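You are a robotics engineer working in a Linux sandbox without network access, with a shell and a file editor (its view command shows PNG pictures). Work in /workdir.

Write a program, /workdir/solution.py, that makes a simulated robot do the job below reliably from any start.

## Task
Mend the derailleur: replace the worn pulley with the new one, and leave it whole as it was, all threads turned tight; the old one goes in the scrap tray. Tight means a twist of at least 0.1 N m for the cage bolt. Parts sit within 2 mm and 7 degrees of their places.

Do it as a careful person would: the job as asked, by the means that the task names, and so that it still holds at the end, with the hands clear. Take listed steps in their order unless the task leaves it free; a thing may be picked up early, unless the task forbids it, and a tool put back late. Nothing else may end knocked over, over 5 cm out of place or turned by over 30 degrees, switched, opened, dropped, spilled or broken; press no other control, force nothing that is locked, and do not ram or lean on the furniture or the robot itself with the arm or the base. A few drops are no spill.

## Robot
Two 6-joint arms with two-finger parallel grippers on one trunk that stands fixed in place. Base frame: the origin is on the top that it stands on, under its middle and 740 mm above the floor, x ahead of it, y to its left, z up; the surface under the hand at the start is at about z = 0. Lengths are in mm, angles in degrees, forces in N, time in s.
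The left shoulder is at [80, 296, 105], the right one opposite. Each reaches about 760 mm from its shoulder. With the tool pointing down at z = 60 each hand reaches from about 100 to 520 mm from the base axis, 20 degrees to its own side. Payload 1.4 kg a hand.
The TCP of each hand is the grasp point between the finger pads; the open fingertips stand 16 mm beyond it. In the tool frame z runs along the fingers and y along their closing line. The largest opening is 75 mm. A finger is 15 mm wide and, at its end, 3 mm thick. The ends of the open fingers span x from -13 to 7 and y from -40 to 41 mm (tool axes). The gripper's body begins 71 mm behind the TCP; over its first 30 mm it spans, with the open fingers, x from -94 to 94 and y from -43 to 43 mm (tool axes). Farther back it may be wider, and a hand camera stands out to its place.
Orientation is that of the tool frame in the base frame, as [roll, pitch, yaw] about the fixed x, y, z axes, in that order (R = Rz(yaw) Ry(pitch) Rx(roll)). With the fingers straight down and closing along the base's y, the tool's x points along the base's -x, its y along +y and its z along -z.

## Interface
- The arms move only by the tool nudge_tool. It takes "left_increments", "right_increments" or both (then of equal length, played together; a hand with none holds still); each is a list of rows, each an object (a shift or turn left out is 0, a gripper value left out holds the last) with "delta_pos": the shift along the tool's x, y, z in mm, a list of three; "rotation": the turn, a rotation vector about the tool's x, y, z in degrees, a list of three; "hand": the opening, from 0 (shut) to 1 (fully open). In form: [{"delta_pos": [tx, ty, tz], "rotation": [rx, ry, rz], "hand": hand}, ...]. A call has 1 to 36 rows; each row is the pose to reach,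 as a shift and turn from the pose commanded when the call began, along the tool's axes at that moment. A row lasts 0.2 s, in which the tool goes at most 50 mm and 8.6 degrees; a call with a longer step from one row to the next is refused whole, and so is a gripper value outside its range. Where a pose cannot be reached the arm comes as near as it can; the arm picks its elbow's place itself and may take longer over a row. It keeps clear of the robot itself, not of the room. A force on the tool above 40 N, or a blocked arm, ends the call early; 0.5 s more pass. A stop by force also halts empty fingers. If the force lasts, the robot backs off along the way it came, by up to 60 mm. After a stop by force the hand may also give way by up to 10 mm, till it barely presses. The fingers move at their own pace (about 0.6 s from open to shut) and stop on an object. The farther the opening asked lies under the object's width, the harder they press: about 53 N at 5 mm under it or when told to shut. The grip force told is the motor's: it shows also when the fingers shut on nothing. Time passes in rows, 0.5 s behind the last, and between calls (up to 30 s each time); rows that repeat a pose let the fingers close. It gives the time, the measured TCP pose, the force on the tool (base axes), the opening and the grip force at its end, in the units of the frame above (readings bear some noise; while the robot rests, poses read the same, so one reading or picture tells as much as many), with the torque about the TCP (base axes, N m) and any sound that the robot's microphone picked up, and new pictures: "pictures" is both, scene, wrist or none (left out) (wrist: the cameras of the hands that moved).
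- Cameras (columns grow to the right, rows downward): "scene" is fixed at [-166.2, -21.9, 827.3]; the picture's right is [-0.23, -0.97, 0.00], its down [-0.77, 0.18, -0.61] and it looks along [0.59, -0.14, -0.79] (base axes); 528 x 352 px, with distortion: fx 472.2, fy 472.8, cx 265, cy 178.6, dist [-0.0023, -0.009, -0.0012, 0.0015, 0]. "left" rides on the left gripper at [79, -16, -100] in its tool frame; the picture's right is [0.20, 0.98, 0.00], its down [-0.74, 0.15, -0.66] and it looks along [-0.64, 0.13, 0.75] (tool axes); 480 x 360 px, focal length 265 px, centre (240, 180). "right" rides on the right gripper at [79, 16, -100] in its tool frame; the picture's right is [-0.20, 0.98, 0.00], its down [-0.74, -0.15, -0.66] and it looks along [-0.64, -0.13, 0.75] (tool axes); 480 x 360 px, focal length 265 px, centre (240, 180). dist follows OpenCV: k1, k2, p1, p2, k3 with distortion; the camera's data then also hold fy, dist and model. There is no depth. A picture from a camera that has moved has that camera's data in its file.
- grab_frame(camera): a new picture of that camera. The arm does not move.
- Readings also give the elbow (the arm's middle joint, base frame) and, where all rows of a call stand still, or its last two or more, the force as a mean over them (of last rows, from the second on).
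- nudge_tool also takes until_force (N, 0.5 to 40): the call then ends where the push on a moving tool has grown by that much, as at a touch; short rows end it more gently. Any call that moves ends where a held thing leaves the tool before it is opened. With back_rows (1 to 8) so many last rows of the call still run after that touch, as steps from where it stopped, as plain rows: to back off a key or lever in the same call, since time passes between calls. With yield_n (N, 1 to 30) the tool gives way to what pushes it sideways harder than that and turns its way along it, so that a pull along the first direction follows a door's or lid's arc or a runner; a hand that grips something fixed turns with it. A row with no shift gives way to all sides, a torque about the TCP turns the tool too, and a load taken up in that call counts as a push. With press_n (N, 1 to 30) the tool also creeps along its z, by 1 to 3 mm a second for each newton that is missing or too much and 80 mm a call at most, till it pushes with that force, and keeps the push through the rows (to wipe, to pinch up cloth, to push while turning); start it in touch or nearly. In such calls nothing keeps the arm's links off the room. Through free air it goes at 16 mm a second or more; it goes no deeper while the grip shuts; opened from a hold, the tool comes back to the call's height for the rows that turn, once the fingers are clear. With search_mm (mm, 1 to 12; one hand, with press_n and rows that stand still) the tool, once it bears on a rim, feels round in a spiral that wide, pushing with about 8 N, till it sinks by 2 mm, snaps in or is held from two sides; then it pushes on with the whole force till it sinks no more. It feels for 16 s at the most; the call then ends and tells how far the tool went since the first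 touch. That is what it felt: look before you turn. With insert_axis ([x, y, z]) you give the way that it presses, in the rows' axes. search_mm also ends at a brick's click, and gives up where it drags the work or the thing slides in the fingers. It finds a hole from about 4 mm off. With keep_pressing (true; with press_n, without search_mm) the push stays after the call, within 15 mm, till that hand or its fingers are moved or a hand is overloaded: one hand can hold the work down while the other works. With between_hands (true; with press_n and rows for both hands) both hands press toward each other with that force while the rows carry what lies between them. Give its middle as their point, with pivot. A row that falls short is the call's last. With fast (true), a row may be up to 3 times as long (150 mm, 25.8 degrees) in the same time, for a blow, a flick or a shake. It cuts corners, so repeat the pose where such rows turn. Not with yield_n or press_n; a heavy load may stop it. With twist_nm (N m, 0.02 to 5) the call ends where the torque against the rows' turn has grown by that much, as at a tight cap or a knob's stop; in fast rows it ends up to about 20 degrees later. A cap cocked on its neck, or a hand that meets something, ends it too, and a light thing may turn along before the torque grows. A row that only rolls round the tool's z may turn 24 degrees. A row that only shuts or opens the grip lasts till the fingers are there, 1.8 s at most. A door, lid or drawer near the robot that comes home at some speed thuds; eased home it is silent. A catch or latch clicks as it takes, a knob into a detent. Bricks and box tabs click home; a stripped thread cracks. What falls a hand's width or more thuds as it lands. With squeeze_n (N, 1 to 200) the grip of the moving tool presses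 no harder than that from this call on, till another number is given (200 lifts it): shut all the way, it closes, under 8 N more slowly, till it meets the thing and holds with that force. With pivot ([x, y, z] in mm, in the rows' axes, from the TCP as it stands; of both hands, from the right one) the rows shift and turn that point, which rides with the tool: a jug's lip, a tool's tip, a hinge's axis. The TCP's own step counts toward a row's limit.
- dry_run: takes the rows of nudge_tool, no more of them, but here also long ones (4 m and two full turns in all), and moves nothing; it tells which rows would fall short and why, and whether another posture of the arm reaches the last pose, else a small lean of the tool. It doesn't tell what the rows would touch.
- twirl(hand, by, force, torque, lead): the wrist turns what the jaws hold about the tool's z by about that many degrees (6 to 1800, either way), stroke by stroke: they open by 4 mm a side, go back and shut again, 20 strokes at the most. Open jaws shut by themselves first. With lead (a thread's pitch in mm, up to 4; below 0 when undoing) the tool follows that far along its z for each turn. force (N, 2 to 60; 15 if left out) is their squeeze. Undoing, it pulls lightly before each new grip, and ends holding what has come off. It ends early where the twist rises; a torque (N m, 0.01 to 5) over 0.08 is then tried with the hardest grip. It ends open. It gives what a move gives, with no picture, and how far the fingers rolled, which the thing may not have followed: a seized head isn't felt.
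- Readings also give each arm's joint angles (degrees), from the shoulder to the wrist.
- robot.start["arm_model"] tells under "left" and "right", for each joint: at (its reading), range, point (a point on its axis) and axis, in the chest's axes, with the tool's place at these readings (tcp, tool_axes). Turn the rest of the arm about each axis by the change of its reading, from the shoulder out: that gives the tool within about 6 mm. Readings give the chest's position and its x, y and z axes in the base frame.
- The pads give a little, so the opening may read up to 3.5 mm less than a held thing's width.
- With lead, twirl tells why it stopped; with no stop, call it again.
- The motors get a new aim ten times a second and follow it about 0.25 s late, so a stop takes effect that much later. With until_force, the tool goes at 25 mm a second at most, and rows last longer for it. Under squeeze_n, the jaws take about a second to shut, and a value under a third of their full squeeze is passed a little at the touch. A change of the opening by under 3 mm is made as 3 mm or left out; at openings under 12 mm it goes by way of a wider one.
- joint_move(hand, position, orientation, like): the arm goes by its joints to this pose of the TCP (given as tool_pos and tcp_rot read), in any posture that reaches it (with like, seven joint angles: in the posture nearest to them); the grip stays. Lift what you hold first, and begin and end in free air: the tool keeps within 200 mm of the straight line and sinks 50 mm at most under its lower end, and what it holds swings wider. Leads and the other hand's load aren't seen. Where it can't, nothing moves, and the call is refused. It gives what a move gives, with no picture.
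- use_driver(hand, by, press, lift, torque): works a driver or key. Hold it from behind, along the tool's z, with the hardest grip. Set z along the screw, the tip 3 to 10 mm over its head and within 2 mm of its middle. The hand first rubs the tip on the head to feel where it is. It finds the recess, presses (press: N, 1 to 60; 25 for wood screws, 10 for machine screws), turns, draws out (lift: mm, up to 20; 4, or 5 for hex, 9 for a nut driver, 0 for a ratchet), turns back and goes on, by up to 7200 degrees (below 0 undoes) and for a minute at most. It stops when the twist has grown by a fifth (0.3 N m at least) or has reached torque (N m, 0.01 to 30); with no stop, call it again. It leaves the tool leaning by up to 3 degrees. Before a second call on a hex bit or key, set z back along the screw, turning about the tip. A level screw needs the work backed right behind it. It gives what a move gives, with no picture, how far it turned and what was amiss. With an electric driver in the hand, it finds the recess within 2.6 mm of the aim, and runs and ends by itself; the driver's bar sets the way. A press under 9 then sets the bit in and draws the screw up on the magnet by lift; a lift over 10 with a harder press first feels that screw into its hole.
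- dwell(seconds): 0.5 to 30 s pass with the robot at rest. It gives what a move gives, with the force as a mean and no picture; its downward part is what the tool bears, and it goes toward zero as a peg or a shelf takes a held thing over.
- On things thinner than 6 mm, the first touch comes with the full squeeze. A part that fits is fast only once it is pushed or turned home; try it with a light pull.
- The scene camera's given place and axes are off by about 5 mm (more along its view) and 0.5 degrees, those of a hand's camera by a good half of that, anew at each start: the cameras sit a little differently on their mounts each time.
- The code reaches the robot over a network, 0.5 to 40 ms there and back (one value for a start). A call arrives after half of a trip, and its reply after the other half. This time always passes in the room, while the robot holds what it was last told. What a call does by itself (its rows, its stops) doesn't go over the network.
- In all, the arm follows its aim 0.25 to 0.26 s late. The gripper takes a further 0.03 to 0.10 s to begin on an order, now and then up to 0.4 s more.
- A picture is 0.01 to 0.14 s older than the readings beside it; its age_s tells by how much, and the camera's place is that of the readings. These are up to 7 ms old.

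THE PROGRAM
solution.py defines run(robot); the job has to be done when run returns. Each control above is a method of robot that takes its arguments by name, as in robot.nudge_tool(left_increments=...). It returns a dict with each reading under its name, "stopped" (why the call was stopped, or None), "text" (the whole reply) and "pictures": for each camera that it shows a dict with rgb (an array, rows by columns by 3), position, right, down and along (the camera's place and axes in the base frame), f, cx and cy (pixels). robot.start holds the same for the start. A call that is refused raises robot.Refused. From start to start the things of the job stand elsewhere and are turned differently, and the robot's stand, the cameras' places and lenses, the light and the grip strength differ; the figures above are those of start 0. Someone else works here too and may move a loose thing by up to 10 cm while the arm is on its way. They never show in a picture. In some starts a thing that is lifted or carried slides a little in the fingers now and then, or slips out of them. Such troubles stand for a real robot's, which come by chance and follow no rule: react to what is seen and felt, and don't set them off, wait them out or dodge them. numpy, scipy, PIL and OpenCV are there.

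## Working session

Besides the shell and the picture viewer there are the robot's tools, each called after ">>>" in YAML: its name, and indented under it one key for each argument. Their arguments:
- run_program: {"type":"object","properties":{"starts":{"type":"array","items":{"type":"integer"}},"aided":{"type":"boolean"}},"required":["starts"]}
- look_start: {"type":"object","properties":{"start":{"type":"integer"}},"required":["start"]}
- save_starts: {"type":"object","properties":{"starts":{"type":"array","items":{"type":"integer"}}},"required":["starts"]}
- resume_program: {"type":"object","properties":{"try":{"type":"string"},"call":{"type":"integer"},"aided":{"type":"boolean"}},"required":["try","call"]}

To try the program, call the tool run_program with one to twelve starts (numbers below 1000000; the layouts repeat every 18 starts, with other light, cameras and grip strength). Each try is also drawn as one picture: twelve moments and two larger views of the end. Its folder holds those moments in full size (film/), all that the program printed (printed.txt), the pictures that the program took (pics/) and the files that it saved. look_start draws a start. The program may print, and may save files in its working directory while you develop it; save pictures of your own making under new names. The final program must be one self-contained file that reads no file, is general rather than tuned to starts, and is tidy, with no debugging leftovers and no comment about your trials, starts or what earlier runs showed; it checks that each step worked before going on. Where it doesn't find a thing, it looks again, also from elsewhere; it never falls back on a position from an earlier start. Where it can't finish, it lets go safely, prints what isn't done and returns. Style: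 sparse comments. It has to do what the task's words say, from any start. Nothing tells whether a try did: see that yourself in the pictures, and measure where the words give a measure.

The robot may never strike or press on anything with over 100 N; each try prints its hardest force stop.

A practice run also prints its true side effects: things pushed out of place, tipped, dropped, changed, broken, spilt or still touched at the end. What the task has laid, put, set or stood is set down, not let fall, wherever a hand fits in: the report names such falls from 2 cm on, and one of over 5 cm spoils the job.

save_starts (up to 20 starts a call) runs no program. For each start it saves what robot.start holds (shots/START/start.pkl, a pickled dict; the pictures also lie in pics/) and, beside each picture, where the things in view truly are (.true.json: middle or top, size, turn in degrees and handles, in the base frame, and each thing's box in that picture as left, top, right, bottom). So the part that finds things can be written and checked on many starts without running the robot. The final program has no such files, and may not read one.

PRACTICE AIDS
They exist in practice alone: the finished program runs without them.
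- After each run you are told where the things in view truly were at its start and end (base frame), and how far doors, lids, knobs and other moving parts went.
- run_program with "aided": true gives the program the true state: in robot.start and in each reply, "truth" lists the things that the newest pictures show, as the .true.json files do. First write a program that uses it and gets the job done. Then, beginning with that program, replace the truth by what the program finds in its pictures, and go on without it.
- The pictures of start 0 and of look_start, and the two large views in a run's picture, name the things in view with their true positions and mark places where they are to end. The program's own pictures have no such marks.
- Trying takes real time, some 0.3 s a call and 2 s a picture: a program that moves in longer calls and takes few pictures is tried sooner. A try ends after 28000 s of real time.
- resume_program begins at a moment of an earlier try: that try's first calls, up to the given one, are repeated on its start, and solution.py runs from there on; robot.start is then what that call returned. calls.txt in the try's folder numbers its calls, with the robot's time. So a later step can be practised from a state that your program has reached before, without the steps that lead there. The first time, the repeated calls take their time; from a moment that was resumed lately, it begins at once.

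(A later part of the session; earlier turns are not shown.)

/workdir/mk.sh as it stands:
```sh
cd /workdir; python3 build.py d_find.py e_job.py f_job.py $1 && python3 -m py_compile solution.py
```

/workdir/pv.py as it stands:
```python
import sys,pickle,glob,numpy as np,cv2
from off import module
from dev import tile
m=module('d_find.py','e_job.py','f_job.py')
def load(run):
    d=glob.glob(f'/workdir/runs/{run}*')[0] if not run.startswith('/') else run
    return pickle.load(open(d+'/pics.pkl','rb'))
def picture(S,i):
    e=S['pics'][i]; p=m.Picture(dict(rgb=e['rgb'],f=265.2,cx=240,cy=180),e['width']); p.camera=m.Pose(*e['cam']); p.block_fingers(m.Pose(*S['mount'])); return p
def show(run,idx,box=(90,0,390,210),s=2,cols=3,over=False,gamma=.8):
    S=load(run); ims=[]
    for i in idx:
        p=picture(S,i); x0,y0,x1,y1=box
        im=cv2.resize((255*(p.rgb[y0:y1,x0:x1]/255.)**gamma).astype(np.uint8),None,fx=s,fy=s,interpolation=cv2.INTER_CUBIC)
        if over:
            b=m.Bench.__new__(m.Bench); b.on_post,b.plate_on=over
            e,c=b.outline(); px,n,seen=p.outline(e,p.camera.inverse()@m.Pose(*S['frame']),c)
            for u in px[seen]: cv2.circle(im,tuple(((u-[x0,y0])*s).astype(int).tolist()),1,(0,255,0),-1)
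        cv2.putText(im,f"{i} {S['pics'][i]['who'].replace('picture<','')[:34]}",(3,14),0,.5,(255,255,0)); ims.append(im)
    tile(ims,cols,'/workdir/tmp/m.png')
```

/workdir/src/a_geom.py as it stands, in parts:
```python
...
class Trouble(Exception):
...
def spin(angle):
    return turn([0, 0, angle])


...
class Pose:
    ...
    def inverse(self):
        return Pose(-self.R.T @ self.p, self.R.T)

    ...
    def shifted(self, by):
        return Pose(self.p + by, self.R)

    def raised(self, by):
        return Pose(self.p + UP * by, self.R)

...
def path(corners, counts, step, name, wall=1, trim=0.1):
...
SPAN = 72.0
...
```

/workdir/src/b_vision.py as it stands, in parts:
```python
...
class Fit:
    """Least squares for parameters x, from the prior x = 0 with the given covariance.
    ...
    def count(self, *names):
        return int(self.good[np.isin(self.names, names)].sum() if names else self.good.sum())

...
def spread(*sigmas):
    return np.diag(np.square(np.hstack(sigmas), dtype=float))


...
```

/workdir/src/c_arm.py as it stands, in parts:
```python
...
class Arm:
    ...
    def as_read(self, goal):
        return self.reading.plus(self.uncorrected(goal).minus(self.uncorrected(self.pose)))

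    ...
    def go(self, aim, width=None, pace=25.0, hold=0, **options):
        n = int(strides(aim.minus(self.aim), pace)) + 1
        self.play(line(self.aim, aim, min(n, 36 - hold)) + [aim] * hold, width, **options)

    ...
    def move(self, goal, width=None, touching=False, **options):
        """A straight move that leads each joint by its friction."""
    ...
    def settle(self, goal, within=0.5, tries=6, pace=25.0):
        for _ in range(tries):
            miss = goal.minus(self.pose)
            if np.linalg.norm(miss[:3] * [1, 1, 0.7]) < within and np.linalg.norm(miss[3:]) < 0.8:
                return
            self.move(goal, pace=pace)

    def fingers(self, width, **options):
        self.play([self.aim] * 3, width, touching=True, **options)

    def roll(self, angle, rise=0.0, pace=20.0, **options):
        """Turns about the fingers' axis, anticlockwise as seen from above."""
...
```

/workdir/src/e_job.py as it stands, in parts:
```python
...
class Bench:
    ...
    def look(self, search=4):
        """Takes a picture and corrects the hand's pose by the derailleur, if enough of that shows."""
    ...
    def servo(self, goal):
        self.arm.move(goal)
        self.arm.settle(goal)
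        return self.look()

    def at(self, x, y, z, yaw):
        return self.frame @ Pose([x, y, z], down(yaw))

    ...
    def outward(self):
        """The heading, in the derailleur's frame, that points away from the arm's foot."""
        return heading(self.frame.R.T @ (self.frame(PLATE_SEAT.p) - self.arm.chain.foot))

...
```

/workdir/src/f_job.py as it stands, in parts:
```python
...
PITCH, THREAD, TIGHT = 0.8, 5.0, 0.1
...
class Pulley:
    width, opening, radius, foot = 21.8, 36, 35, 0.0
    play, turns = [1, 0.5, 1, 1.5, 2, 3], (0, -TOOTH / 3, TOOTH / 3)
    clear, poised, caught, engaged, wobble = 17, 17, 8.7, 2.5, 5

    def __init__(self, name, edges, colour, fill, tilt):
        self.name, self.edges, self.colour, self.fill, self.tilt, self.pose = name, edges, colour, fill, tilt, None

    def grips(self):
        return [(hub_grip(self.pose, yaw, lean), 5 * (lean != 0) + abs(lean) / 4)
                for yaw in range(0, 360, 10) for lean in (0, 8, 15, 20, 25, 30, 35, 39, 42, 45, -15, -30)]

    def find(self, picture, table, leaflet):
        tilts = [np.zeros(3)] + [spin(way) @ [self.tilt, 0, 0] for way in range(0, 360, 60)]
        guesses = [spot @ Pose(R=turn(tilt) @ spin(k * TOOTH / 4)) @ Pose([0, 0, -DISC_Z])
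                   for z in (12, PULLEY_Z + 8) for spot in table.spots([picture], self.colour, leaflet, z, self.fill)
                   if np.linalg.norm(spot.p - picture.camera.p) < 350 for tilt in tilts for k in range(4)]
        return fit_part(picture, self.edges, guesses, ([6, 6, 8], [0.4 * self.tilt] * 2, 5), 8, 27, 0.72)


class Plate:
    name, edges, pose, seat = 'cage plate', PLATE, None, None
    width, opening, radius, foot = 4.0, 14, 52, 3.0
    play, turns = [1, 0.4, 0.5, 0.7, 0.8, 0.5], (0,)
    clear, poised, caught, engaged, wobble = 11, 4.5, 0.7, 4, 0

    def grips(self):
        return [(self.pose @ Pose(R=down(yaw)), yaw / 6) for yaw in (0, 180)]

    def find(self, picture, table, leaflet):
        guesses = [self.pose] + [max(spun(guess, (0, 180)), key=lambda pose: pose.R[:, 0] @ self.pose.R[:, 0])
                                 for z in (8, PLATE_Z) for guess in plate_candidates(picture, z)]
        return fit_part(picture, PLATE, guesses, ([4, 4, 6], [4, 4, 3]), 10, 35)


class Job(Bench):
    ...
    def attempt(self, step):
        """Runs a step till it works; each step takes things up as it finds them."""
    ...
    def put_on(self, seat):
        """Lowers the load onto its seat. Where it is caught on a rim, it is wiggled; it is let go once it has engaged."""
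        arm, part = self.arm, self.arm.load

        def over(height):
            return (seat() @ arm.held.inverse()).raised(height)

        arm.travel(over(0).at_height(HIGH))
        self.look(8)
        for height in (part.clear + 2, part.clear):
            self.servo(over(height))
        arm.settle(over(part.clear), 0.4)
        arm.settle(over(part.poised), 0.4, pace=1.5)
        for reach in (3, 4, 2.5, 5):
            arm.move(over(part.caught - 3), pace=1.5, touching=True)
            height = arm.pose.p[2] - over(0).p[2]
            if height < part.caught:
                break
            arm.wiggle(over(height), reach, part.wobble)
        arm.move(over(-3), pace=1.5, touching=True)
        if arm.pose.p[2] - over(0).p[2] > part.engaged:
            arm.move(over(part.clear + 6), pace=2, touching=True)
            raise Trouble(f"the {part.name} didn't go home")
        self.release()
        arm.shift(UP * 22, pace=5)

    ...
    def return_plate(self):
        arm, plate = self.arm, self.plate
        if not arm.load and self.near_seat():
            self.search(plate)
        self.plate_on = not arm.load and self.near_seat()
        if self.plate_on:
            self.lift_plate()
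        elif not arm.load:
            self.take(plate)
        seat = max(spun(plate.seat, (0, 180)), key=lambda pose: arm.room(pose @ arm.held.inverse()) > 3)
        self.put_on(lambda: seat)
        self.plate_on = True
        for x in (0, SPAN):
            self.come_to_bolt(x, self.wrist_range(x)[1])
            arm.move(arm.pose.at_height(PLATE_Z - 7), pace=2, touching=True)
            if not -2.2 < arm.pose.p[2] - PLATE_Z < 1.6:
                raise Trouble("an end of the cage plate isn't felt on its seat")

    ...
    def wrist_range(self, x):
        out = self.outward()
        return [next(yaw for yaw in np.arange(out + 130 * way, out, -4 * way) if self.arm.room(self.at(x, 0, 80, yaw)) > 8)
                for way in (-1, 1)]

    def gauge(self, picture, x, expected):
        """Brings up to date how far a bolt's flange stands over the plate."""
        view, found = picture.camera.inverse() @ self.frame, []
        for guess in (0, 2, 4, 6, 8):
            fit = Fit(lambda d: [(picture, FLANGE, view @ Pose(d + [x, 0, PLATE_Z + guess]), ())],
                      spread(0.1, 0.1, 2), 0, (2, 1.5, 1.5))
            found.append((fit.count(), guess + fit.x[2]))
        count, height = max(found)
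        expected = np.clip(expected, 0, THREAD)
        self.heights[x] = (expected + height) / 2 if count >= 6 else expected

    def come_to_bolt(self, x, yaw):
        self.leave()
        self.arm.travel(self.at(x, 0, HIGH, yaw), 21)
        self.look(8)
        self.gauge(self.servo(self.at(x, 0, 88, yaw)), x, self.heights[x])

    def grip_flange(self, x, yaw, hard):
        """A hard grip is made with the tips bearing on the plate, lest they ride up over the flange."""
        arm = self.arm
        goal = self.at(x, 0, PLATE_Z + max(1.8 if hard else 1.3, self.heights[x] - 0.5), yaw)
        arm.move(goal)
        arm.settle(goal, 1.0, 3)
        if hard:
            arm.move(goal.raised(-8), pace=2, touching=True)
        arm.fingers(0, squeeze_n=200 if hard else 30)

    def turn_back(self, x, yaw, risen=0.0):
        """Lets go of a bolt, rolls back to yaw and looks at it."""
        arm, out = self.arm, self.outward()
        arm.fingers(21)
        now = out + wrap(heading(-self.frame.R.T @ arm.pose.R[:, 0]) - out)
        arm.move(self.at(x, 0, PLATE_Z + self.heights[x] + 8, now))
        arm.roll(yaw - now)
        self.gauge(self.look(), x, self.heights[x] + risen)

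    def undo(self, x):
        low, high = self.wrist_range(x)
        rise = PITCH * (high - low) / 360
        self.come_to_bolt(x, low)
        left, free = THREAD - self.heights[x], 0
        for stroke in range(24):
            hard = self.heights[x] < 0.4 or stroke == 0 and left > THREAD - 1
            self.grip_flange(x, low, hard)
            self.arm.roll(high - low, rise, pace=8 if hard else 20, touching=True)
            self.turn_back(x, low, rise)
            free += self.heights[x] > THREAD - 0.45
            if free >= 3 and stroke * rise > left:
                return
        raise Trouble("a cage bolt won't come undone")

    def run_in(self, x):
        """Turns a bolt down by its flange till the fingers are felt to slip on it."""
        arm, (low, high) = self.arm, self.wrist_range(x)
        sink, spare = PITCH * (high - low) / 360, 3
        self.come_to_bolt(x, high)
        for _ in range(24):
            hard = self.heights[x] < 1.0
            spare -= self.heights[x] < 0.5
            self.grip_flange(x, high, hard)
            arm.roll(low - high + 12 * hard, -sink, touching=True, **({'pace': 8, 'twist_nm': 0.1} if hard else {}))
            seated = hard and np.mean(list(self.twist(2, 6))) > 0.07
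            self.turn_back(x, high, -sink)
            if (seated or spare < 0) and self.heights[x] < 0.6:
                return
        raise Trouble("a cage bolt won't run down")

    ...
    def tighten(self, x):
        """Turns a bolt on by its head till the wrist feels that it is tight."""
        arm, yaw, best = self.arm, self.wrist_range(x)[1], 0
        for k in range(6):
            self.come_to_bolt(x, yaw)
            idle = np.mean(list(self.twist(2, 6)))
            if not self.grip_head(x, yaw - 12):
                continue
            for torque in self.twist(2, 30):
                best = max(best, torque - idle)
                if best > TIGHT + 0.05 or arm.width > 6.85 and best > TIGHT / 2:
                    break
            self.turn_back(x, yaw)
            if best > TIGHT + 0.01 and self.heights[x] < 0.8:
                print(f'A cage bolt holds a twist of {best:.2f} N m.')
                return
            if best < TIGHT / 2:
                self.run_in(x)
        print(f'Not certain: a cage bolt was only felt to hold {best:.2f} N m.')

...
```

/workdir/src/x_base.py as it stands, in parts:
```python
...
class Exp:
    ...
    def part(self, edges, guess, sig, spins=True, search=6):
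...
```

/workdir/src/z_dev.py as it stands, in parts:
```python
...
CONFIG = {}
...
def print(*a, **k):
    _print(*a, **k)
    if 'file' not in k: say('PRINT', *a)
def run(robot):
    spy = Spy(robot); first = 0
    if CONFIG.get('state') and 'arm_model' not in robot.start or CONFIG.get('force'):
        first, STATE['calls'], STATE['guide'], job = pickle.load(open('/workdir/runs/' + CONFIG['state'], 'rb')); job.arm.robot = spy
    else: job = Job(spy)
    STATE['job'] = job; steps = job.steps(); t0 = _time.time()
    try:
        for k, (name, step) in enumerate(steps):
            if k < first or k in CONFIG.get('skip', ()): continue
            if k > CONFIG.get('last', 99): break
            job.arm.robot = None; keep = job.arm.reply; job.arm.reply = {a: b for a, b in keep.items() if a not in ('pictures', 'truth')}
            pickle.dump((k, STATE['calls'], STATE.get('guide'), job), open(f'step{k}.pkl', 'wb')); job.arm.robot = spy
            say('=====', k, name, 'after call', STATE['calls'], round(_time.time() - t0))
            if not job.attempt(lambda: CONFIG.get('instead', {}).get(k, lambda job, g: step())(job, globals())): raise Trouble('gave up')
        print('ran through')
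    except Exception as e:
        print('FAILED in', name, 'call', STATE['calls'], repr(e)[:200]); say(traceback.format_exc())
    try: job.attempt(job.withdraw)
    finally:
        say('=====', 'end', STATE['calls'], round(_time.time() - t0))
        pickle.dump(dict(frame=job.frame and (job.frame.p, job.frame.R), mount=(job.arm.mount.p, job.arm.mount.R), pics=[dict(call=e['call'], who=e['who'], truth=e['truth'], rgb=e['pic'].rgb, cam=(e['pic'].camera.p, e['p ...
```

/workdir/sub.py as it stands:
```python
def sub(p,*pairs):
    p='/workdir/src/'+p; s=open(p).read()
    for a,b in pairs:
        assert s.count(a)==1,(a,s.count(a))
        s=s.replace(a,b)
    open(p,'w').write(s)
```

```bash
cd /workdir; cat > tmp/a8.py <<'EOF'
import sys,glob; sys.path.insert(0,'/workdir')
from pv import *
np.set_printoptions(suppress=True,precision=1,linewidth=200)
rows=[]
for d in sorted(glob.glob('runs/03[349]*')+glob.glob('runs/040*')):
    try: S=load('/workdir/'+d)
    except Exception: continue
    F=m.Pose(*S['frame']); G=None
    for k,e in enumerate(S['pics']):
        T=e['truth'] or []
        if not any(w in e['who'] for w in ('turn_back','servo<come_to_bolt')): continue
        p=picture(S,k); tips=F.inverse()@p.camera@m.Pose(*S['mount']).inverse()
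        x=0 if tips.p[0]<36 else 72
        B=[t for t in T if t['name']=='cage bolt']; P=[t for t in T if t['name']=='cage plate']
        if not B: continue
        b=min(B,key=lambda t:np.linalg.norm(F.inverse()(t['centre'])-[x,0,78]))
        there=np.linalg.norm(F.inverse()(b['centre'])-[x,0,78])<25
        view=p.camera.inverse()@F; found=[]
        for guess in (0,2,4,6,8):
            fit=m.Fit(lambda dd:[(p,m.FLANGE,view@m.Pose(dd+[x,0,76+guess]),())],m.spread(.1,.1,2),0,(2,1.5,1.5))
            found.append((fit.count(),guess+fit.x[2],len(fit.good)))
        c,h,n=max(found)
        rows.append((d[5:],k,e['who'].split('<')[-1],x,b['tilt'] if there else 999,b['centre'][2],c,n,round(h,1)))
import pickle; pickle.dump(rows,open('tmp/a8.pkl','wb'))
EOF
python3 tmp/a8.py; python3 - <<'EOF'
import pickle,collections,numpy as np
R=pickle.load(open('/workdir/tmp/a8.pkl','rb'))
up=[r for r in R if r[4]<8]; print(len(up), np.bincount([r[6] for r in up]))
print([r for r in up if r[6]<15])
print('tilted'); 
for r in R:
    if 8<=r[4]<999: print(r)
print('gone',np.bincount([r[6] for r in R if r[4]==999]))
print(collections.Counter((r[4]) for r in up))
EOF
```

```text
841 [  0   0   0   0   0   0   0   0   0   0   0   0   1   0   0   3   2   4
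  14  43  80  94 103 114 383]
[('034_start10', 43, 'undo', 72, 0, 79.0, 12, 24, np.float64(3.8))]
tilted
('039_start28', 39, 'undo', 72, 54, 81.0, 8, 24, np.float64(3.1))
('039_start33', 88, 'return_plate', 72, 33, 79.0, 8, 24, np.float64(2.3))
('039_start33', 90, 'run_in', 72, 33, 79.0, 7, 24, np.float64(6.2))
('039_start33', 91, 'run_in', 72, 36, 79.0, 13, 24, np.float64(1.2))
('039_start33', 92, 'run_in', 72, 35, 79.0, 9, 24, np.float64(2.4))
('039_start33', 93, 'run_in', 72, 37, 79.0, 7, 24, np.float64(2.7))
('039_start33', 94, 'run_in', 72, 39, 79.0, 6, 21, np.float64(2.7))
('039_start33', 95, 'run_in', 72, 37, 79.0, 7, 24, np.float64(2.4))
('039_start33', 96, 'run_in', 72, 38, 79.0, 5, 24, np.float64(5.9))
('039_start33', 97, 'run_in', 72, 38, 79.0, 6, 24, np.float64(2.5))
('039_start33', 98, 'run_in', 72, 38, 79.0, 8, 24, np.float64(5.5))
('039_start33', 99, 'run_in', 72, 34, 79.0, 6, 24, np.float64(6.9))
('039_start33', 100, 'run_in', 72, 36, 79.0, 6, 24, np.float64(2.2))
('039_start33', 101, 'run_in', 72, 35, 79.0, 7, 24, np.float64(5.8))
('039_start33', 102, 'run_in', 72, 56, 81.0, 15, 24, np.float64(-1.4))
('039_start33', 103, 'run_in', 72, 57, 81.0, 7, 24, np.float64(2.7))
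('039_start33', 104, 'run_in', 72, 35, 79.0, 9, 24, np.float64(3.0))
('039_start33', 105, 'run_in', 72, 38, 79.0, 4, 24, np.float64(5.0))
('039_start33', 106, 'run_in', 72, 33, 79.0, 7, 24, np.float64(2.9))
('039_start33', 107, 'run_in', 72, 39, 79.0, 7, 24, np.float64(2.2))
('039_start33', 108, 'run_in', 72, 39, 79.0, 7, 24, np.float64(5.6))
('039_start33', 109, 'run_in', 72, 36, 79.0, 8, 24, np.float64(2.7))
('039_start33', 110, 'run_in', 72, 38, 79.0, 5, 24, np.float64(1.6))
('039_start33', 111, 'run_in', 72, 38, 79.0, 7, 24, np.float64(5.6))
('039_start33', 112, 'run_in', 72, 36, 79.0, 7, 24, np.float64(2.9))
('039_start33', 113, 'run_in', 72, 37, 79.0, 8, 24, np.float64(5.7))
('039_start33', 114, 'run_in', 72, 36, 79.0, 6, 24, np.float64(2.9))
('039_start33', 116, 'run_in', 72, 36, 79.0, 6, 24, np.float64(1.3))
('039_start33', 117, 'run_in', 72, 37, 79.0, 7, 23, np.float64(2.5))
('039_start33', 118, 'run_in', 72, 34, 79.0, 6, 24, np.float64(3.5))
('039_start33', 119, 'run_in', 72, 39, 79.0, 6, 24, np.float64(1.7))
('039_start33', 120, 'run_in', 72, 39, 79.0, 5, 24, np.float64(5.4))
('039_start33', 121, 'run_in', 72, 38, 79.0, 8, 24, np.float64(5.7))
('039_start33', 122, 'run_in', 72, 37, 79.0, 6, 24, np.float64(2.0))
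('039_start33', 123, 'run_in', 72, 38, 79.0, 6, 24, np.float64(3.0))
('039_start33', 124, 'run_in', 72, 39, 79.0, 7, 24, np.float64(5.1))
('039_start33', 125, 'run_in', 72, 38, 79.0, 7, 24, np.float64(2.7))
('039_start33', 126, 'run_in', 72, 40, 79.0, 7, 24, np.float64(5.7))
('039_start33', 127, 'run_in', 72, 40, 79.0, 5, 24, np.float64(2.6))
('039_start33', 128, 'run_in', 72, 39, 79.0, 8, 24, np.float64(3.0))
('039_start33', 129, 'run_in', 72, 35, 79.0, 6, 24, np.float64(3.5))
('039_start33', 130, 'run_in', 72, 36, 79.0, 6, 23, np.float64(3.1))
('039_start33', 131, 'run_in', 72, 34, 79.0, 7, 24, np.float64(8.9))
('039_start33', 132, 'run_in', 72, 36, 79.0, 6, 24, np.float64(0.8))
('039_start33', 133, 'run_in', 72, 33, 79.0, 5, 24, np.float64(5.6))
('039_start33', 134, 'run_in', 72, 37, 79.0, 6, 24, np.float64(8.2))
('039_start33', 135, 'run_in', 72, 34, 79.0, 6, 23, np.float64(2.9))
('039_start33', 136, 'run_in', 72, 33, 79.0, 6, 24, np.float64(5.3))
('039_start33', 137, 'run_in', 72, 35, 79.0, 7, 24, np.float64(3.6))
('039_start33', 138, 'run_in', 72, 38, 79.0, 6, 24, np.float64(1.8))
('039_start33', 139, 'run_in', 72, 37, 79.0, 7, 24, np.float64(2.8))
('039_start33', 140, 'run_in', 72, 37, 79.0, 7, 24, np.float64(1.8))
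('039_start33', 142, 'run_in', 72, 37, 79.0, 6, 24, np.float64(2.4))
('039_start33', 143, 'run_in', 72, 35, 79.0, 9, 24, np.float64(5.5))
('039_start33', 144, 'run_in', 72, 36, 79.0, 5, 20, np.float64(3.3))
('039_start33', 145, 'run_in', 72, 34, 79.0, 6, 24, np.float64(3.1))
('039_start33', 146, 'run_in', 72, 37, 79.0, 7, 24, np.float64(3.3))
('039_start33', 147, 'run_in', 72, 40, 79.0, 12, 24, np.float64(0.2))
('039_start33', 148, 'run_in', 72, 39, 79.0, 8, 24, np.float64(2.7))
('039_start33', 149, 'run_in', 72, 38, 79.0, 6, 24, np.float64(8.7))
('039_start33', 150, 'run_in', 72, 36, 79.0, 12, 24, np.float64(1.1))
('039_start33', 151, 'run_in', 72, 36, 79.0, 8, 24, np.float64(5.9))
('039_start33', 152, 'run_in', 72, 39, 79.0, 5, 24, np.float64(0.8))
('039_start33', 153, 'run_in', 72, 40, 79.0, 8, 24, np.float64(3.2))
('039_start33', 154, 'run_in', 72, 38, 79.0, 5, 24, np.float64(5.8))
('039_start33', 155, 'run_in', 72, 34, 79.0, 8, 24, np.float64(-0.7))
('039_start33', 156, 'run_in', 72, 33, 79.0, 5, 24, np.float64(5.2))
('039_start33', 157, 'run_in', 72, 36, 79.0, 5, 24, np.float64(2.3))
('039_start33', 158, 'run_in', 72, 34, 79.0, 7, 24, np.float64(5.7))
('039_start33', 159, 'run_in', 72, 34, 79.0, 8, 24, np.float64(8.7))
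('039_start33', 160, 'run_in', 72, 40, 79.0, 6, 24, np.float64(0.8))
('039_start33', 161, 'run_in', 72, 37, 79.0, 8, 24, np.float64(2.8))
('039_start33', 162, 'run_in', 72, 36, 79.0, 6, 24, np.float64(3.5))
('039_start33', 163, 'run_in', 72, 40, 79.0, 5, 23, np.float64(0.9))
('039_start33', 164, 'run_in', 72, 35, 79.0, 7, 23, np.float64(5.6))
('039_start33', 165, 'run_in', 72, 31, 79.0, 6, 24, np.float64(5.8))
('039_start33', 166, 'run_in', 72, 35, 79.0, 6, 24, np.float64(3.4))
('039_start33', 168, 'run_in', 72, 35, 79.0, 5, 24, np.float64(4.2))
('039_start33', 169, 'run_in', 72, 35, 79.0, 7, 24, np.float64(3.2))
('039_start33', 170, 'run_in', 72, 38, 79.0, 6, 24, np.float64(2.4))
('039_start33', 171, 'run_in', 72, 39, 79.0, 7, 22, np.float64(6.3))
('039_start33', 172, 'run_in', 72, 38, 79.0, 6, 24, np.float64(2.5))
('039_start33', 173, 'run_in', 72, 34, 79.0, 7, 24, np.float64(2.1))
('039_start33', 174, 'run_in', 72, 34, 79.0, 7, 24, np.float64(5.6))
('039_start33', 175, 'run_in', 72, 33, 79.0, 6, 24, np.float64(2.3))
('039_start33', 176, 'run_in', 72, 33, 79.0, 6, 24, np.float64(4.2))
('039_start33', 177, 'run_in', 72, 34, 79.0, 9, 24, np.float64(2.4))
('039_start33', 178, 'run_in', 72, 35, 79.0, 6, 24, np.float64(3.7))
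('039_start33', 179, 'run_in', 72, 39, 79.0, 6, 22, np.float64(2.3))
('039_start33', 180, 'run_in', 72, 40, 79.0, 8, 24, np.float64(6.2))
('039_start33', 181, 'run_in', 72, 35, 79.0, 6, 24, np.float64(5.7))
('039_start33', 182, 'run_in', 72, 36, 79.0, 6, 24, np.float64(3.2))
('039_start33', 183, 'run_in', 72, 37, 79.0, 8, 24, np.float64(2.2))
('039_start33', 184, 'run_in', 72, 35, 79.0, 5, 24, np.float64(5.8))
('039_start33', 185, 'run_in', 72, 33, 79.0, 7, 24, np.float64(3.5))
('039_start33', 186, 'run_in', 72, 35, 79.0, 8, 24, np.float64(6.1))
('039_start33', 187, 'run_in', 72, 35, 79.0, 6, 24, np.float64(2.6))
('039_start33', 188, 'run_in', 72, 35, 79.0, 4, 22, np.float64(3.1))
('039_start33', 189, 'run_in', 72, 34, 79.0, 6, 24, np.float64(2.6))
('039_start33', 190, 'run_in', 72, 34, 79.0, 6, 24, np.float64(4.0))
('039_start33', 191, 'run_in', 72, 35, 79.0, 7, 24, np.float64(2.5))
('039_start33', 192, 'run_in', 72, 38, 79.0, 8, 24, np.float64(2.3))
('039_start33', 194, 'run_in', 72, 38, 79.0, 8, 24, np.float64(2.5))
('039_start33', 195, 'run_in', 72, 38, 79.0, 8, 24, np.float64(2.7))
('039_start33', 196, 'run_in', 72, 38, 79.0, 6, 24, np.float64(2.6))
('039_start33', 197, 'run_in', 72, 39, 79.0, 7, 22, np.float64(6.4))
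('039_start33', 198, 'run_in', 72, 38, 79.0, 4, 22, np.float64(3.3))
('039_start33', 199, 'run_in', 72, 34, 79.0, 7, 23, np.float64(2.2))
('039_start33', 200, 'run_in', 72, 36, 79.0, 6, 24, np.float64(5.6))
('039_start33', 201, 'run_in', 72, 35, 79.0, 5, 24, np.float64(4.5))
('039_start33', 202, 'run_in', 72, 38, 79.0, 8, 24, np.float64(6.0))
('039_start33', 203, 'run_in', 72, 34, 79.0, 6, 24, np.float64(5.8))
('039_start33', 204, 'run_in', 72, 35, 79.0, 6, 24, np.float64(3.0))
('039_start33', 205, 'run_in', 72, 35, 79.0, 6, 24, np.float64(6.1))
('039_start33', 206, 'run_in', 72, 36, 79.0, 11, 24, np.float64(1.4))
('039_start33', 207, 'run_in', 72, 34, 79.0, 8, 24, np.float64(2.1))
('039_start33', 208, 'run_in', 72, 37, 79.0, 5, 24, np.float64(6.4))
('039_start33', 209, 'run_in', 72, 38, 79.0, 6, 24, np.float64(3.2))
('039_start33', 210, 'run_in', 72, 37, 79.0, 7, 24, np.float64(8.9))
('039_start33', 211, 'run_in', 72, 39, 79.0, 4, 22, np.float64(5.7))
('039_start33', 212, 'run_in', 72, 57, 81.0, 7, 24, np.float64(5.6))
('039_start33', 213, 'run_in', 72, 35, 79.0, 5, 23, np.float64(4.1))
('039_start33', 214, 'run_in', 72, 37, 79.0, 6, 24, np.float64(6.6))
('039_start33', 215, 'run_in', 72, 36, 79.0, 8, 24, np.float64(7.0))
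('039_start33', 216, 'run_in', 72, 37, 79.0, 6, 24, np.float64(2.7))
('039_start33', 217, 'run_in', 72, 35, 79.0, 7, 24, np.float64(2.4))
('039_start33', 218, 'run_in', 72, 38, 79.0, 6, 24, np.float64(-0.8))
('039_start33', 220, 'run_in', 72, 38, 79.0, 6, 24, np.float64(1.5))
('039_start33', 221, 'run_in', 72, 38, 79.0, 5, 24, np.float64(2.4))
('039_start33', 222, 'run_in', 72, 38, 79.0, 7, 24, np.float64(3.3))
('039_start33', 223, 'run_in', 72, 37, 79.0, 7, 24, np.float64(3.5))
('039_start33', 224, 'run_in', 72, 56, 81.0, 8, 24, np.float64(7.8))
('039_start33', 225, 'run_in', 72, 63, 81.0, 10, 24, np.float64(3.4))
('039_start33', 226, 'run_in', 72, 62, 81.0, 5, 24, np.float64(4.3))
('039_start33', 227, 'run_in', 72, 62, 81.0, 6, 24, np.float64(3.2))
('039_start33', 228, 'run_in', 72, 56, 81.0, 6, 24, np.float64(3.1))
('039_start33', 229, 'run_in', 72, 58, 81.0, 7, 24, np.float64(-0.5))
('039_start33', 230, 'run_in', 72, 63, 81.0, 8, 24, np.float64(5.8))
('039_start33', 231, 'run_in', 72, 60, 81.0, 6, 24, np.float64(7.7))
('039_start33', 232, 'run_in', 72, 61, 81.0, 6, 24, np.float64(2.0))
('039_start34', 70, 'return_plate', 72, 34, 79.0, 8, 24, np.float64(2.7))
('039_start34', 72, 'run_in', 72, 34, 79.0, 8, 24, np.float64(2.6))
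('039_start34', 73, 'run_in', 72, 39, 79.0, 8, 22, np.float64(5.8))
('039_start34', 74, 'run_in', 72, 38, 79.0, 6, 24, np.float64(0.3))
('039_start34', 75, 'run_in', 72, 34, 79.0, 6, 24, np.float64(1.5))
('039_start34', 76, 'run_in', 72, 33, 79.0, 6, 24, np.float64(1.1))
('039_start34', 77, 'run_in', 72, 36, 79.0, 8, 24, np.float64(1.6))
('039_start34', 78, 'run_in', 72, 36, 79.0, 5, 24, np.float64(7.4))
('039_start34', 79, 'run_in', 72, 38, 79.0, 3, 24, np.float64(4.5))
('039_start34', 80, 'run_in', 72, 38, 79.0, 5, 24, np.float64(2.4))
('039_start34', 81, 'run_in', 72, 36, 79.0, 7, 23, np.float64(5.4))
('039_start34', 82, 'run_in', 72, 37, 79.0, 9, 24, np.float64(2.5))
('039_start34', 83, 'run_in', 72, 38, 79.0, 7, 24, np.float64(5.3))
('039_start34', 84, 'run_in', 72, 36, 79.0, 6, 24, np.float64(5.3))
('039_start34', 85, 'run_in', 72, 35, 79.0, 8, 24, np.float64(1.6))
('039_start34', 86, 'run_in', 72, 38, 79.0, 5, 21, np.float64(7.9))
('039_start34', 87, 'run_in', 72, 58, 81.0, 3, 24, np.float64(2.8))
gone [ 0  0  5 17 23  5  0  1]
Counter({0: 841})
```

```bash
cd /workdir; python3 tmp/a7.py; grep -h "=====" runs/039_start33/trace.txt runs/039_start34/trace.txt runs/039_start28/trace.txt
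```

```text
032_start0 table [-2.1 -0.  -0.7  0.8] hand [-0.8  0.1  0.4 -0.1] 4 tilts after [0, 0]
033_start12 table [-0.7 -1.1 -1.   0. ] hand [2.  0.  1.8 0.7] 4 tilts after [0, 0]
033_start15 table [ 0.2  0.1 -0.7  0.8] hand [1.8 1.3 1.4 0.8] 4 tilts after [0, 0]
039_start20 table [ 0.2  0.1 -0.2 -0.1] hand [ 1.6  0.7  1.6 -0.3] 4 tilts after [0, 0]
039_start23 table [ 0.2  0.1 -0.2 -0.1] hand [2.  1.3 1.9 1.1] 4 tilts after [0, 0]
039_start25 table [1.  0.6 0.7 0.4] hand [0.7 1.2 0.8 1.2] 4 tilts after [0, 0]
039_start28 table [ -0.3   1.  -25.5  85.8] hand [  1.    0.6 -24.6  86.3] 1 tilts after [0, 180]
039_start29 table [1.  1.2 0.2 0.6] hand [1.1 1.  1.2 0.6] 4 tilts after [0, 0]
039_start30 table [0.5 1.5 1.1 1.8] hand [1.5 1.5 1.5 1.6] 4 tilts after [0, 0]
039_start33 table [0.5 1.5 0.7 0.4] hand [1.7 1.6 1.9 0.9] 4 tilts after [0, 33]
039_start34 table [2.3 2.5 1.1 1.8] hand [ 1.1 -1.3  0.6  0.9] 4 tilts after [0, 34]
===== 0 finding the parts after call 0 0
===== 1 undoing the first cage bolt after call 38 38
===== 2 undoing the second cage bolt after call 133 175
===== 3 taking the cage plate off after call 237 292
===== 4 scrapping the worn pulley after call 261 329
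===== 5 fitting the new pulley after call 297 380
===== 6 putting the cage plate back after call 430 557
===== 7 running the second cage bolt in after call 502 687
===== 8 running the first cage bolt in after call 1771 2263
===== 9 tightening the first cage bolt after call 1923 2462
===== 10 tightening the second cage bolt after call 1951 2485
===== end 2294 2730
===== 0 finding the parts after call 0 0
===== 1 undoing the first cage bolt after call 30 24
===== 2 undoing the second cage bolt after call 123 154
===== 3 taking the cage plate off after call 228 272
===== 4 scrapping the worn pulley after call 257 311
===== 5 fitting the new pulley after call 286 357
===== 6 putting the cage plate back after call 339 428
===== 7 running the second cage bolt in after call 423 578
===== 8 running the first cage bolt in after call 633 938
===== 9 tightening the first cage bolt after call 754 1109
===== 10 tightening the second cage bolt after call 782 1137
===== end 1139 1443
===== 0 finding the parts after call 0 0
===== 1 undoing the first cage bolt after call 32 34
===== 2 undoing the second cage bolt after call 123 179
===== 3 taking the cage plate off after call 227 310
===== 4 scrapping the worn pulley after call 250 352
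===== 5 fitting the new pulley after call 286 404
===== 6 putting the cage plate back after call 336 481
===== 7 running the second cage bolt in after call 396 575
===== 8 running the first cage bolt in after call 535 842
===== 9 tightening the first cage bolt after call 656 1053
===== 10 tightening the second cage bolt after call 691 1089
===== end 1020 1384
```

```bash
cd /workdir; for T in runs/03[349]*/trace.txt; do echo -n "$T: "; for s in "1 2" "2 3"; do set -- $s; sed -n "/===== $1 /,/===== $2 /p" $T | grep gauge | awk '{printf "%s ", $NF}' | cut -c1-90; done; done 2>/dev/null | head -60
```

```text
runs/033_start10/trace.txt: -0.05 0.47 1.04 1.57 2.05 2.52 3.05 3.82 4.09 4.34 4.64 4.86 4.6 
0.13 0.72 1.27 1.75 2.33 2.78 3.34 3.91 4.42 4.91 4.9 4.91 
runs/033_start12/trace.txt: 0.11 0.66 1.33 1.9 2.57 3.22 3.8 4.3 4.8 4.99 5.11 5.17 
0.12 0.69 1.16 1.66 2.53 3.15 3.83 4.47 4.99 5.28 5.26 5.32 
runs/033_start15/trace.txt: 0.05 0.71 1.47 1.98 2.31 2.97 3.49 4.01 4.56 5.03 5.13 5.18 
0.12 0.73 1.28 1.86 2.45 3.14 3.59 4.17 4.72 5.03 4.95 5.1 
runs/033_start2/trace.txt: -0.03 0.54 1.0 1.84 2.37 3.15 3.79 4.32 4.95 5.18 5.08 5.2 
0.12 0.32 0.96 1.45 1.88 2.75 3.48 4.09 4.6 5.12 4.96 4.89 
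runs/033_start3/trace.txt: 0.05 0.64 1.12 1.68 2.29 2.81 3.47 4.05 4.56 5.1 4.87 4.93 
0.04 0.61 1.15 1.94 2.27 2.98 3.15 3.96 4.62 5.19 4.82 4.93 
runs/033_start4/trace.txt: -0.02 0.45 0.92 1.49 1.96 2.49 2.95 3.48 4.03 4.67 4.61 4.52 4.99 
0.1 0.62 1.15 1.62 1.98 2.48 2.97 3.38 3.99 4.59 4.57 4.67 
runs/034_start10/trace.txt: 0.05 0.59 1.11 1.71 2.12 2.61 3.16 3.55 4.2 4.72 4.54 4.97 4.64 
0.27 0.84 0.97 1.49 2.23 2.75 3.19 3.93 3.99 4.93 4.75 4.49 4.42 4.8 
runs/034_start11/trace.txt: 0.21 0.92 1.66 2.17 2.73 3.26 3.86 4.27 4.89 5.22 5.02 5.12 
0.17 0.91 1.49 2.08 2.69 3.32 3.83 4.38 4.92 5.17 5.08 5.02 
runs/034_start12/trace.txt: 0.02 0.69 1.47 2.12 2.68 3.22 3.67 4.3 4.86 5.15 5.0 5.07 
0.17 0.61 1.18 1.98 2.58 3.06 3.66 3.96 4.2 4.68 5.22 5.22 
runs/034_start15/trace.txt: 0.05 0.64 1.15 1.6 2.23 3.04 3.61 4.13 4.62 4.99 5.03 4.96 
0.13 0.78 1.26 1.8 2.31 2.9 3.36 3.9 4.41 4.96 5.27 4.97 
runs/034_start16/trace.txt: 0.06 0.57 1.07 1.54 2.13 2.56 3.03 3.5 3.98 4.47 4.97 5.03 4.83 
0.18 0.6 1.08 1.79 2.32 2.88 3.25 3.91 4.36 4.75 5.0 4.71 
runs/034_start2/trace.txt: 0.05 0.77 1.51 2.15 2.7 3.23 3.85 4.39 4.97 5.06 5.12 5.08 
0.1 0.76 1.15 1.76 2.41 3.14 3.67 4.3 4.97 5.3 5.04 5.17 
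runs/039_start20/trace.txt: 0.1 0.54 0.98 1.79 2.21 2.73 3.29 3.91 4.41 5.36 5.37 5.23 
0.21 0.73 1.23 1.78 2.35 2.95 3.47 4.19 4.79 5.2 4.92 4.95 
runs/039_start23/trace.txt: 0.11 0.63 0.94 1.52 2.21 2.85 3.38 3.91 4.4 4.83 5.23 4.77 
0.18 0.75 1.13 1.5 2.05 2.73 3.27 3.8 4.35 4.8 5.09 4.97 
runs/039_start25/trace.txt: 0.05 0.47 1.02 1.58 2.07 2.6 3.4 4.0 4.68 5.2 4.86 5.06 
0.15 0.72 1.3 1.86 2.38 3.0 3.76 3.82 4.43 4.84 5.21 5.19 
runs/039_start28/trace.txt: 0.02 0.55 1.13 1.83 2.38 3.11 3.68 4.17 4.82 4.92 5.04 4.87 
0.16 0.73 1.33 1.98 2.62 3.19 3.73 4.27 4.77 5.17 4.05 3.75 4.28 4.8 
runs/039_start29/trace.txt: 0.01 0.56 1.04 1.52 2.13 2.7 3.28 3.95 4.46 4.94 4.9 4.9 
0.17 0.09 0.68 1.33 2.17 2.87 3.67 4.17 4.52 4.93 5.05 4.9 
runs/039_start30/trace.txt: 0.09 0.59 1.41 2.25 2.73 3.28 3.88 4.33 4.79 5.1 5.05 5.29 
0.16 0.79 1.42 1.86 2.3 2.83 3.25 3.86 4.42 4.96 5.11 5.05 
runs/039_start33/trace.txt: 0.0 0.45 1.02 1.57 2.08 2.56 3.02 3.81 4.12 4.75 4.94 4.92 
0.14 0.7 1.15 1.62 2.17 2.55 3.03 3.67 4.52 4.96 5.22 5.04 
runs/039_start34/trace.txt: 0.14 0.59 1.23 1.89 2.5 2.93 3.59 4.12 4.64 5.11 5.11 4.87 
0.1 0.63 1.17 1.76 2.3 2.99 3.64 4.15 4.51 5.01 5.0 5.1 
```

```bash
cd /workdir; cp src/f_job.py old/f_job_ctx6.py; python3 - <<'EOF'
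from sub import sub
sub('f_job.py',
("    clear, poised, caught, engaged, wobble = 17, 17, 8.7, 2.5, 5\n", "    clear, poised, caught, engaged, wobble, stir = 17, 17, 8.7, 2.5, 5, 0\n"),
("    clear, poised, caught, engaged, wobble = 11, 4.5, 0.7, 4, 0\n", "    clear, poised, caught, engaged, wobble, stir = 11, 5.5, 0.7, 4, 0, 2.2\n"),
('''        arm.settle(over(part.poised), 0.4, pace=1.5)
''','''        arm.settle(over(part.poised), 0.4, pace=1.5)
        if part.stir:
            # Circling herds the bolts that hang in the plate into their bores.
            for way in range(0, 420, 60):
                arm.move(over(part.poised).shifted(spin(way) @ [part.stir, 0, 0]), touching=True)
            arm.settle(over(part.poised - 1), 0.4)
'''),
('''        for x in (0, SPAN):
            self.come_to_bolt(x, self.wrist_range(x)[1])
            arm.move(''','''        for x in (0, SPAN):
            if not self.find_bolt(x, self.wrist_range(x)[1]):
                raise Trouble("a cage bolt doesn't stand in its bore")
            arm.move('''),
('''        """Brings up to date how far a bolt's flange stands over the plate."""''',
 '''        """Brings up to date how far a bolt's flange stands over the plate, and tells whether it is seen upright."""'''),
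('''        self.heights[x] = (expected + height) / 2 if count >= 6 else expected
''','''        self.heights[x] = (expected + height) / 2 if count >= 14 else expected
        return count >= 14
'''),
('''        self.gauge(self.servo(self.at(x, 0, 88, yaw)), x, self.heights[x])
''','''        return self.gauge(self.servo(self.at(x, 0, 88, yaw)), x, self.heights[x])

    def find_bolt(self, x, yaw):
        """Ends over a bolt at yaw; where it isn't seen upright, it is first looked at from another side."""
        if self.come_to_bolt(x, yaw):
            return True
        return self.come_to_bolt(x, self.outward()) | self.come_to_bolt(x, yaw)
'''),
('''        """A hard grip is made with the tips bearing on the plate, lest they ride up over the flange."""''',
 '''        """The hand bears down: in a hard grip lest the tips ride over the flange, else lest it lift a loose bolt."""'''),
('''        arm.fingers(0, squeeze_n=200 if hard else 30)
''','''        arm.fingers(0, squeeze_n=200 if hard else 30)
        if not hard:
            arm.go(arm.as_read(goal).raised(-3), touching=True)
'''),
('''        self.gauge(self.look(), x, self.heights[x] + risen)
''','''        return self.gauge(self.look(), x, self.heights[x] + risen) or self.find_bolt(x, yaw)
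'''),
('''        low, high = self.wrist_range(x)
        rise = PITCH * (high - low) / 360
        self.come_to_bolt(x, low)
        left, free = THREAD - self.heights[x], 0
        for stroke in range(24):
            hard = self.heights[x] < 0.4 or stroke == 0 and left > THREAD - 1
            self.grip_flange(x, low, hard)
            self.arm.roll(high - low, rise, pace=8 if hard else 20, touching=True)
            self.turn_back(x, low, rise)
            free += self.heights[x] > THREAD - 0.45
            if free >= 3 and stroke * rise > left:
                return
        raise Trouble("a cage bolt won't come undone")
''','''        """Turns a bolt out till it stands loose in its bore."""
        low, high = self.wrist_range(x)
        left = THREAD + 0.5 - self.heights[x]
        upright = self.find_bolt(x, low)
        for stroke in range(20):
            if left < 0.1 or not upright and left < 1.2:
                return
            if not upright:
                raise Trouble("a cage bolt isn't seen")
            hard = self.heights[x] < 0.5 or stroke == 0 and left > THREAD - 0.5
            rise = min(left, PITCH * (high - low) / 360)
            self.grip_flange(x, low, hard)
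            self.arm.roll(360 * rise / PITCH, rise, pace=8 if hard else 20, touching=True)
            upright = self.turn_back(x, low, rise)
            left -= rise
            if self.heights[x] < THREAD - 1:
                left = max(left, THREAD + 0.5 - self.heights[x])
        raise Trouble("a cage bolt won't come undone")
'''),
('''        self.come_to_bolt(x, high)
        for _ in range(24):
''','''        if not self.find_bolt(x, high):
            self.undo(SPAN - x)
            self.return_plate()
            self.find_bolt(x, high)
        for _ in range(20):
'''),
('''            self.turn_back(x, high, -sink)
            if (seated''','''            if not self.turn_back(x, high, -sink):
                raise Trouble("a cage bolt isn't seen upright")
            if (seated'''),
('''        for k in range(6):
            self.come_to_bolt(x, yaw)
''','''        if self.heights[x] > 1:
            self.run_in(x)
        for _ in range(6):
            self.come_to_bolt(x, yaw)
'''),
)
EOF
sh mk.sh z_dev.py; cat > config.py <<'EOF'
state='039_start33/step6.pkl'; force=True; last=6
EOF
head -c 600 runs/039_start33/calls.txt; sed -n '429,432p' runs/039_start33/calls.txt | cut -c1-200
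```

```text
1 1.1 s nudge_tool
2 2.3 s nudge_tool
3 2.3 s grab_frame
4 2.4 s grab_frame
5 3.6 s nudge_tool
6 3.7 s grab_frame
7 5.3 s nudge_tool
8 5.3 s grab_frame
9 7.5 s nudge_tool
10 7.5 s grab_frame
11 9.5 s nudge_tool
12 9.5 s grab_frame
13 10.7 s nudge_tool
14 10.7 s grab_frame
15 12.9 s nudge_tool
16 12.9 s grab_frame
17 15.1 s nudge_tool
18 15.1 s grab_frame
19 17.1 s nudge_tool
20 17.1 s grab_frame
21 18.8 s nudge_tool
22 18.9 s grab_frame
23 21.8 s nudge_tool
24 21.9 s grab_frame
25 23.4 s nudge_tool
26 23.4 s grab_frame
27 25.0 s nudge_tool
28 25.0 s grab_frame
29 26.6 s nudge_tool
30 26.6 s gr429 515.9 s nudge_tool
430 515.9 s grab_frame
431 516.9 s nudge_tool
432 518.6 s nudge_tool
```

```bash
cd /workdir; python3 - <<'EOF'
from sub import sub
sub('z_dev.py',
("""    if CONFIG.get('state') and 'arm_model' not in robot.start or CONFIG.get('force'):
        first, STATE['calls'], STATE['guide'], job = pickle.load(open('/workdir/runs/' + CONFIG['state'], 'rb')); job.arm.robot = spy
""","""    if CONFIG.get('states') and robot.start['time_s'] > 0.5:
        options = [pickle.load(open('/workdir/runs/' + s, 'rb')) for s in CONFIG['states']]
        first, STATE['calls'], STATE['guide'], job = min(options, key=lambda o: abs(o[3].arm.reply['time_s'] - robot.start['time_s']) + np.abs(np.subtract(o[3].arm.reply['right_tool_pos'], robot.start['right_tool_pos'])).sum()); job.arm.robot = spy
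"""))
EOF
sh mk.sh z_dev.py; cat > config.py <<'EOF'
states=['039_start33/step6.pkl','039_start34/step6.pkl','034_start2/step6.pkl']; last=6
def cycle(job,g):
    bare=job.bare.copy()
    for k in range(6):
        ok=job.attempt(job.return_plate)
        job.look()
        g['print']('cycle',k,ok,[(t['centre'][2],t['tilt']) for t in g['STATE']['truth'] if t['name']=='cage bolt'])
        if not ok or k==5: return
        job.plate.pose=None; job.bare=bare.copy()
        if not job.attempt(job.remove_plate): return
instead={6:cycle}
EOF
```

```text
(no output)
```

>>> resume_program:
  try: "039_start33"
  call: 430
  aided: true

```text
start 33: the program ran to its end; ended at 1348 s after 686 calls; force stops 0; side effects: none; picture: runs/041_start33/film.png
truly, at the start (base frame, mm): guide pulley middle [377.0, -238.0, 67.0], turned -45.0 degrees; new pulley middle [618.0, -342.0, 17.0], turned 154.0 degrees; cage plate middle [402.0, -263.0, 80.0], turned -45.0 degrees; cage bolt middle [376.0, -238.0, 75.0], turned -45.0 degrees; cage bolt middle [427.0, -288.0, 75.0], turned -45.0 degrees; worn pulley middle [427.0, -289.0, 67.0], turned -45.0 degrees; scrap tray top [260.0, -65.0, 4.0], turned -45.0 degrees; derailleur parts board middle [629.0, -331.0, 26.0], turned -41.0 degrees; scrap tray middle [260.0, -65.0, 13.0], turned -45.0 degrees; hex driver middle [709.0, -347.0, 84.0], turned -41.0 degrees; derailleur leaflet middle [600.0, 29.0, 133.0], turned -52.0 degrees
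truly, at the end (base frame, mm): guide pulley middle [377.0, -238.0, 67.0], turned -45.0 degrees; new pulley middle [426.0, -289.0, 67.0], turned -159.0 degrees; cage plate middle [401.0, -264.0, 80.0], turned -45.0 degrees; cage bolt middle [376.0, -238.0, 79.0], turned -34.0 degrees; cage bolt middle [427.0, -288.0, 79.0], turned -92.0 degrees; worn pulley middle [264.0, -64.0, 9.0], turned 14.0 degrees; scrap tray top [260.0, -65.0, 4.0], turned -45.0 degrees; scrap tray middle [260.0, -65.0, 13.0], turned -45.0 degrees; derailleur parts board middle [629.0, -331.0, 26.0], turned -41.0 degrees; derailleur leaflet middle [600.0, 29.0, 133.0], turned -52.0 degrees; hex driver middle [709.0, -347.0, 84.0], turned -41.0 degrees
cycle 0 True [(79.0, 0), (79.0, 0)]
cycle 1 True [(79.0, 0), (79.0, 0)]
cycle 2 True [(79.0, 0), (79.0, 0)]
cycle 3 True [(79.0, 0), (79.0, 0)]
cycle 4 True [(79.0, 0), (79.0, 0)]
cycle 5 True [(79.0, 0), (79.0, 0)]
ran through
```

>>> resume_program:
  try: "039_start34"
  call: 339
  aided: true

```text
start 34: the program ran to its end; ended at 1233 s after 691 calls; force stops 0; side effects: none; picture: runs/042_start34/film.png
truly, at the start (base frame, mm): guide pulley middle [341.0, -203.0, 67.0], turned -45.0 degrees; new pulley middle [559.0, -167.0, 5.0], turned -99.0 degrees; cage plate middle [366.0, -228.0, 80.0], turned -45.0 degrees; cage bolt middle [341.0, -202.0, 75.0], turned -45.0 degrees; cage bolt middle [392.0, -253.0, 75.0], turned -45.0 degrees; worn pulley middle [392.0, -254.0, 67.0], turned -45.0 degrees; scrap tray top [225.0, -30.0, 4.0], turned -45.0 degrees; derailleur parts board middle [608.0, -396.0, 26.0], turned -28.0 degrees; hex driver middle [688.0, -393.0, 84.0], turned -28.0 degrees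; scrap tray middle [225.0, -30.0, 13.0], turned -45.0 degrees; derailleur leaflet middle [641.0, -33.0, 133.0], turned -44.0 degrees
truly, at the end (base frame, mm): guide pulley middle [341.0, -202.0, 67.0], turned -44.0 degrees; new pulley middle [392.0, -253.0, 67.0], turned 131.0 degrees; cage plate middle [366.0, -228.0, 80.0], turned -45.0 degrees; cage bolt middle [341.0, -202.0, 79.0], turned -39.0 degrees; cage bolt middle [392.0, -253.0, 79.0], turned -51.0 degrees; worn pulley middle [227.0, -29.0, 9.0], turned 15.0 degrees; scrap tray top [225.0, -30.0, 4.0], turned -45.0 degrees; scrap tray middle [225.0, -30.0, 13.0], turned -45.0 degrees; derailleur parts board middle [608.0, -396.0, 26.0], turned -28.0 degrees; derailleur leaflet middle [641.0, -33.0, 133.0], turned -44.0 degrees; hex driver middle [688.0, -393.0, 84.0], turned -28.0 degrees
cycle 0 True [(79.0, 0), (79.0, 0)]
cycle 1 True [(79.0, 0), (79.0, 0)]
cycle 2 True [(79.0, 0), (79.0, 0)]
cycle 3 True [(79.0, 0), (79.0, 0)]
cycle 4 True [(79.0, 0), (79.0, 0)]
cycle 5 True [(79.0, 0), (79.0, 0)]
ran through
```

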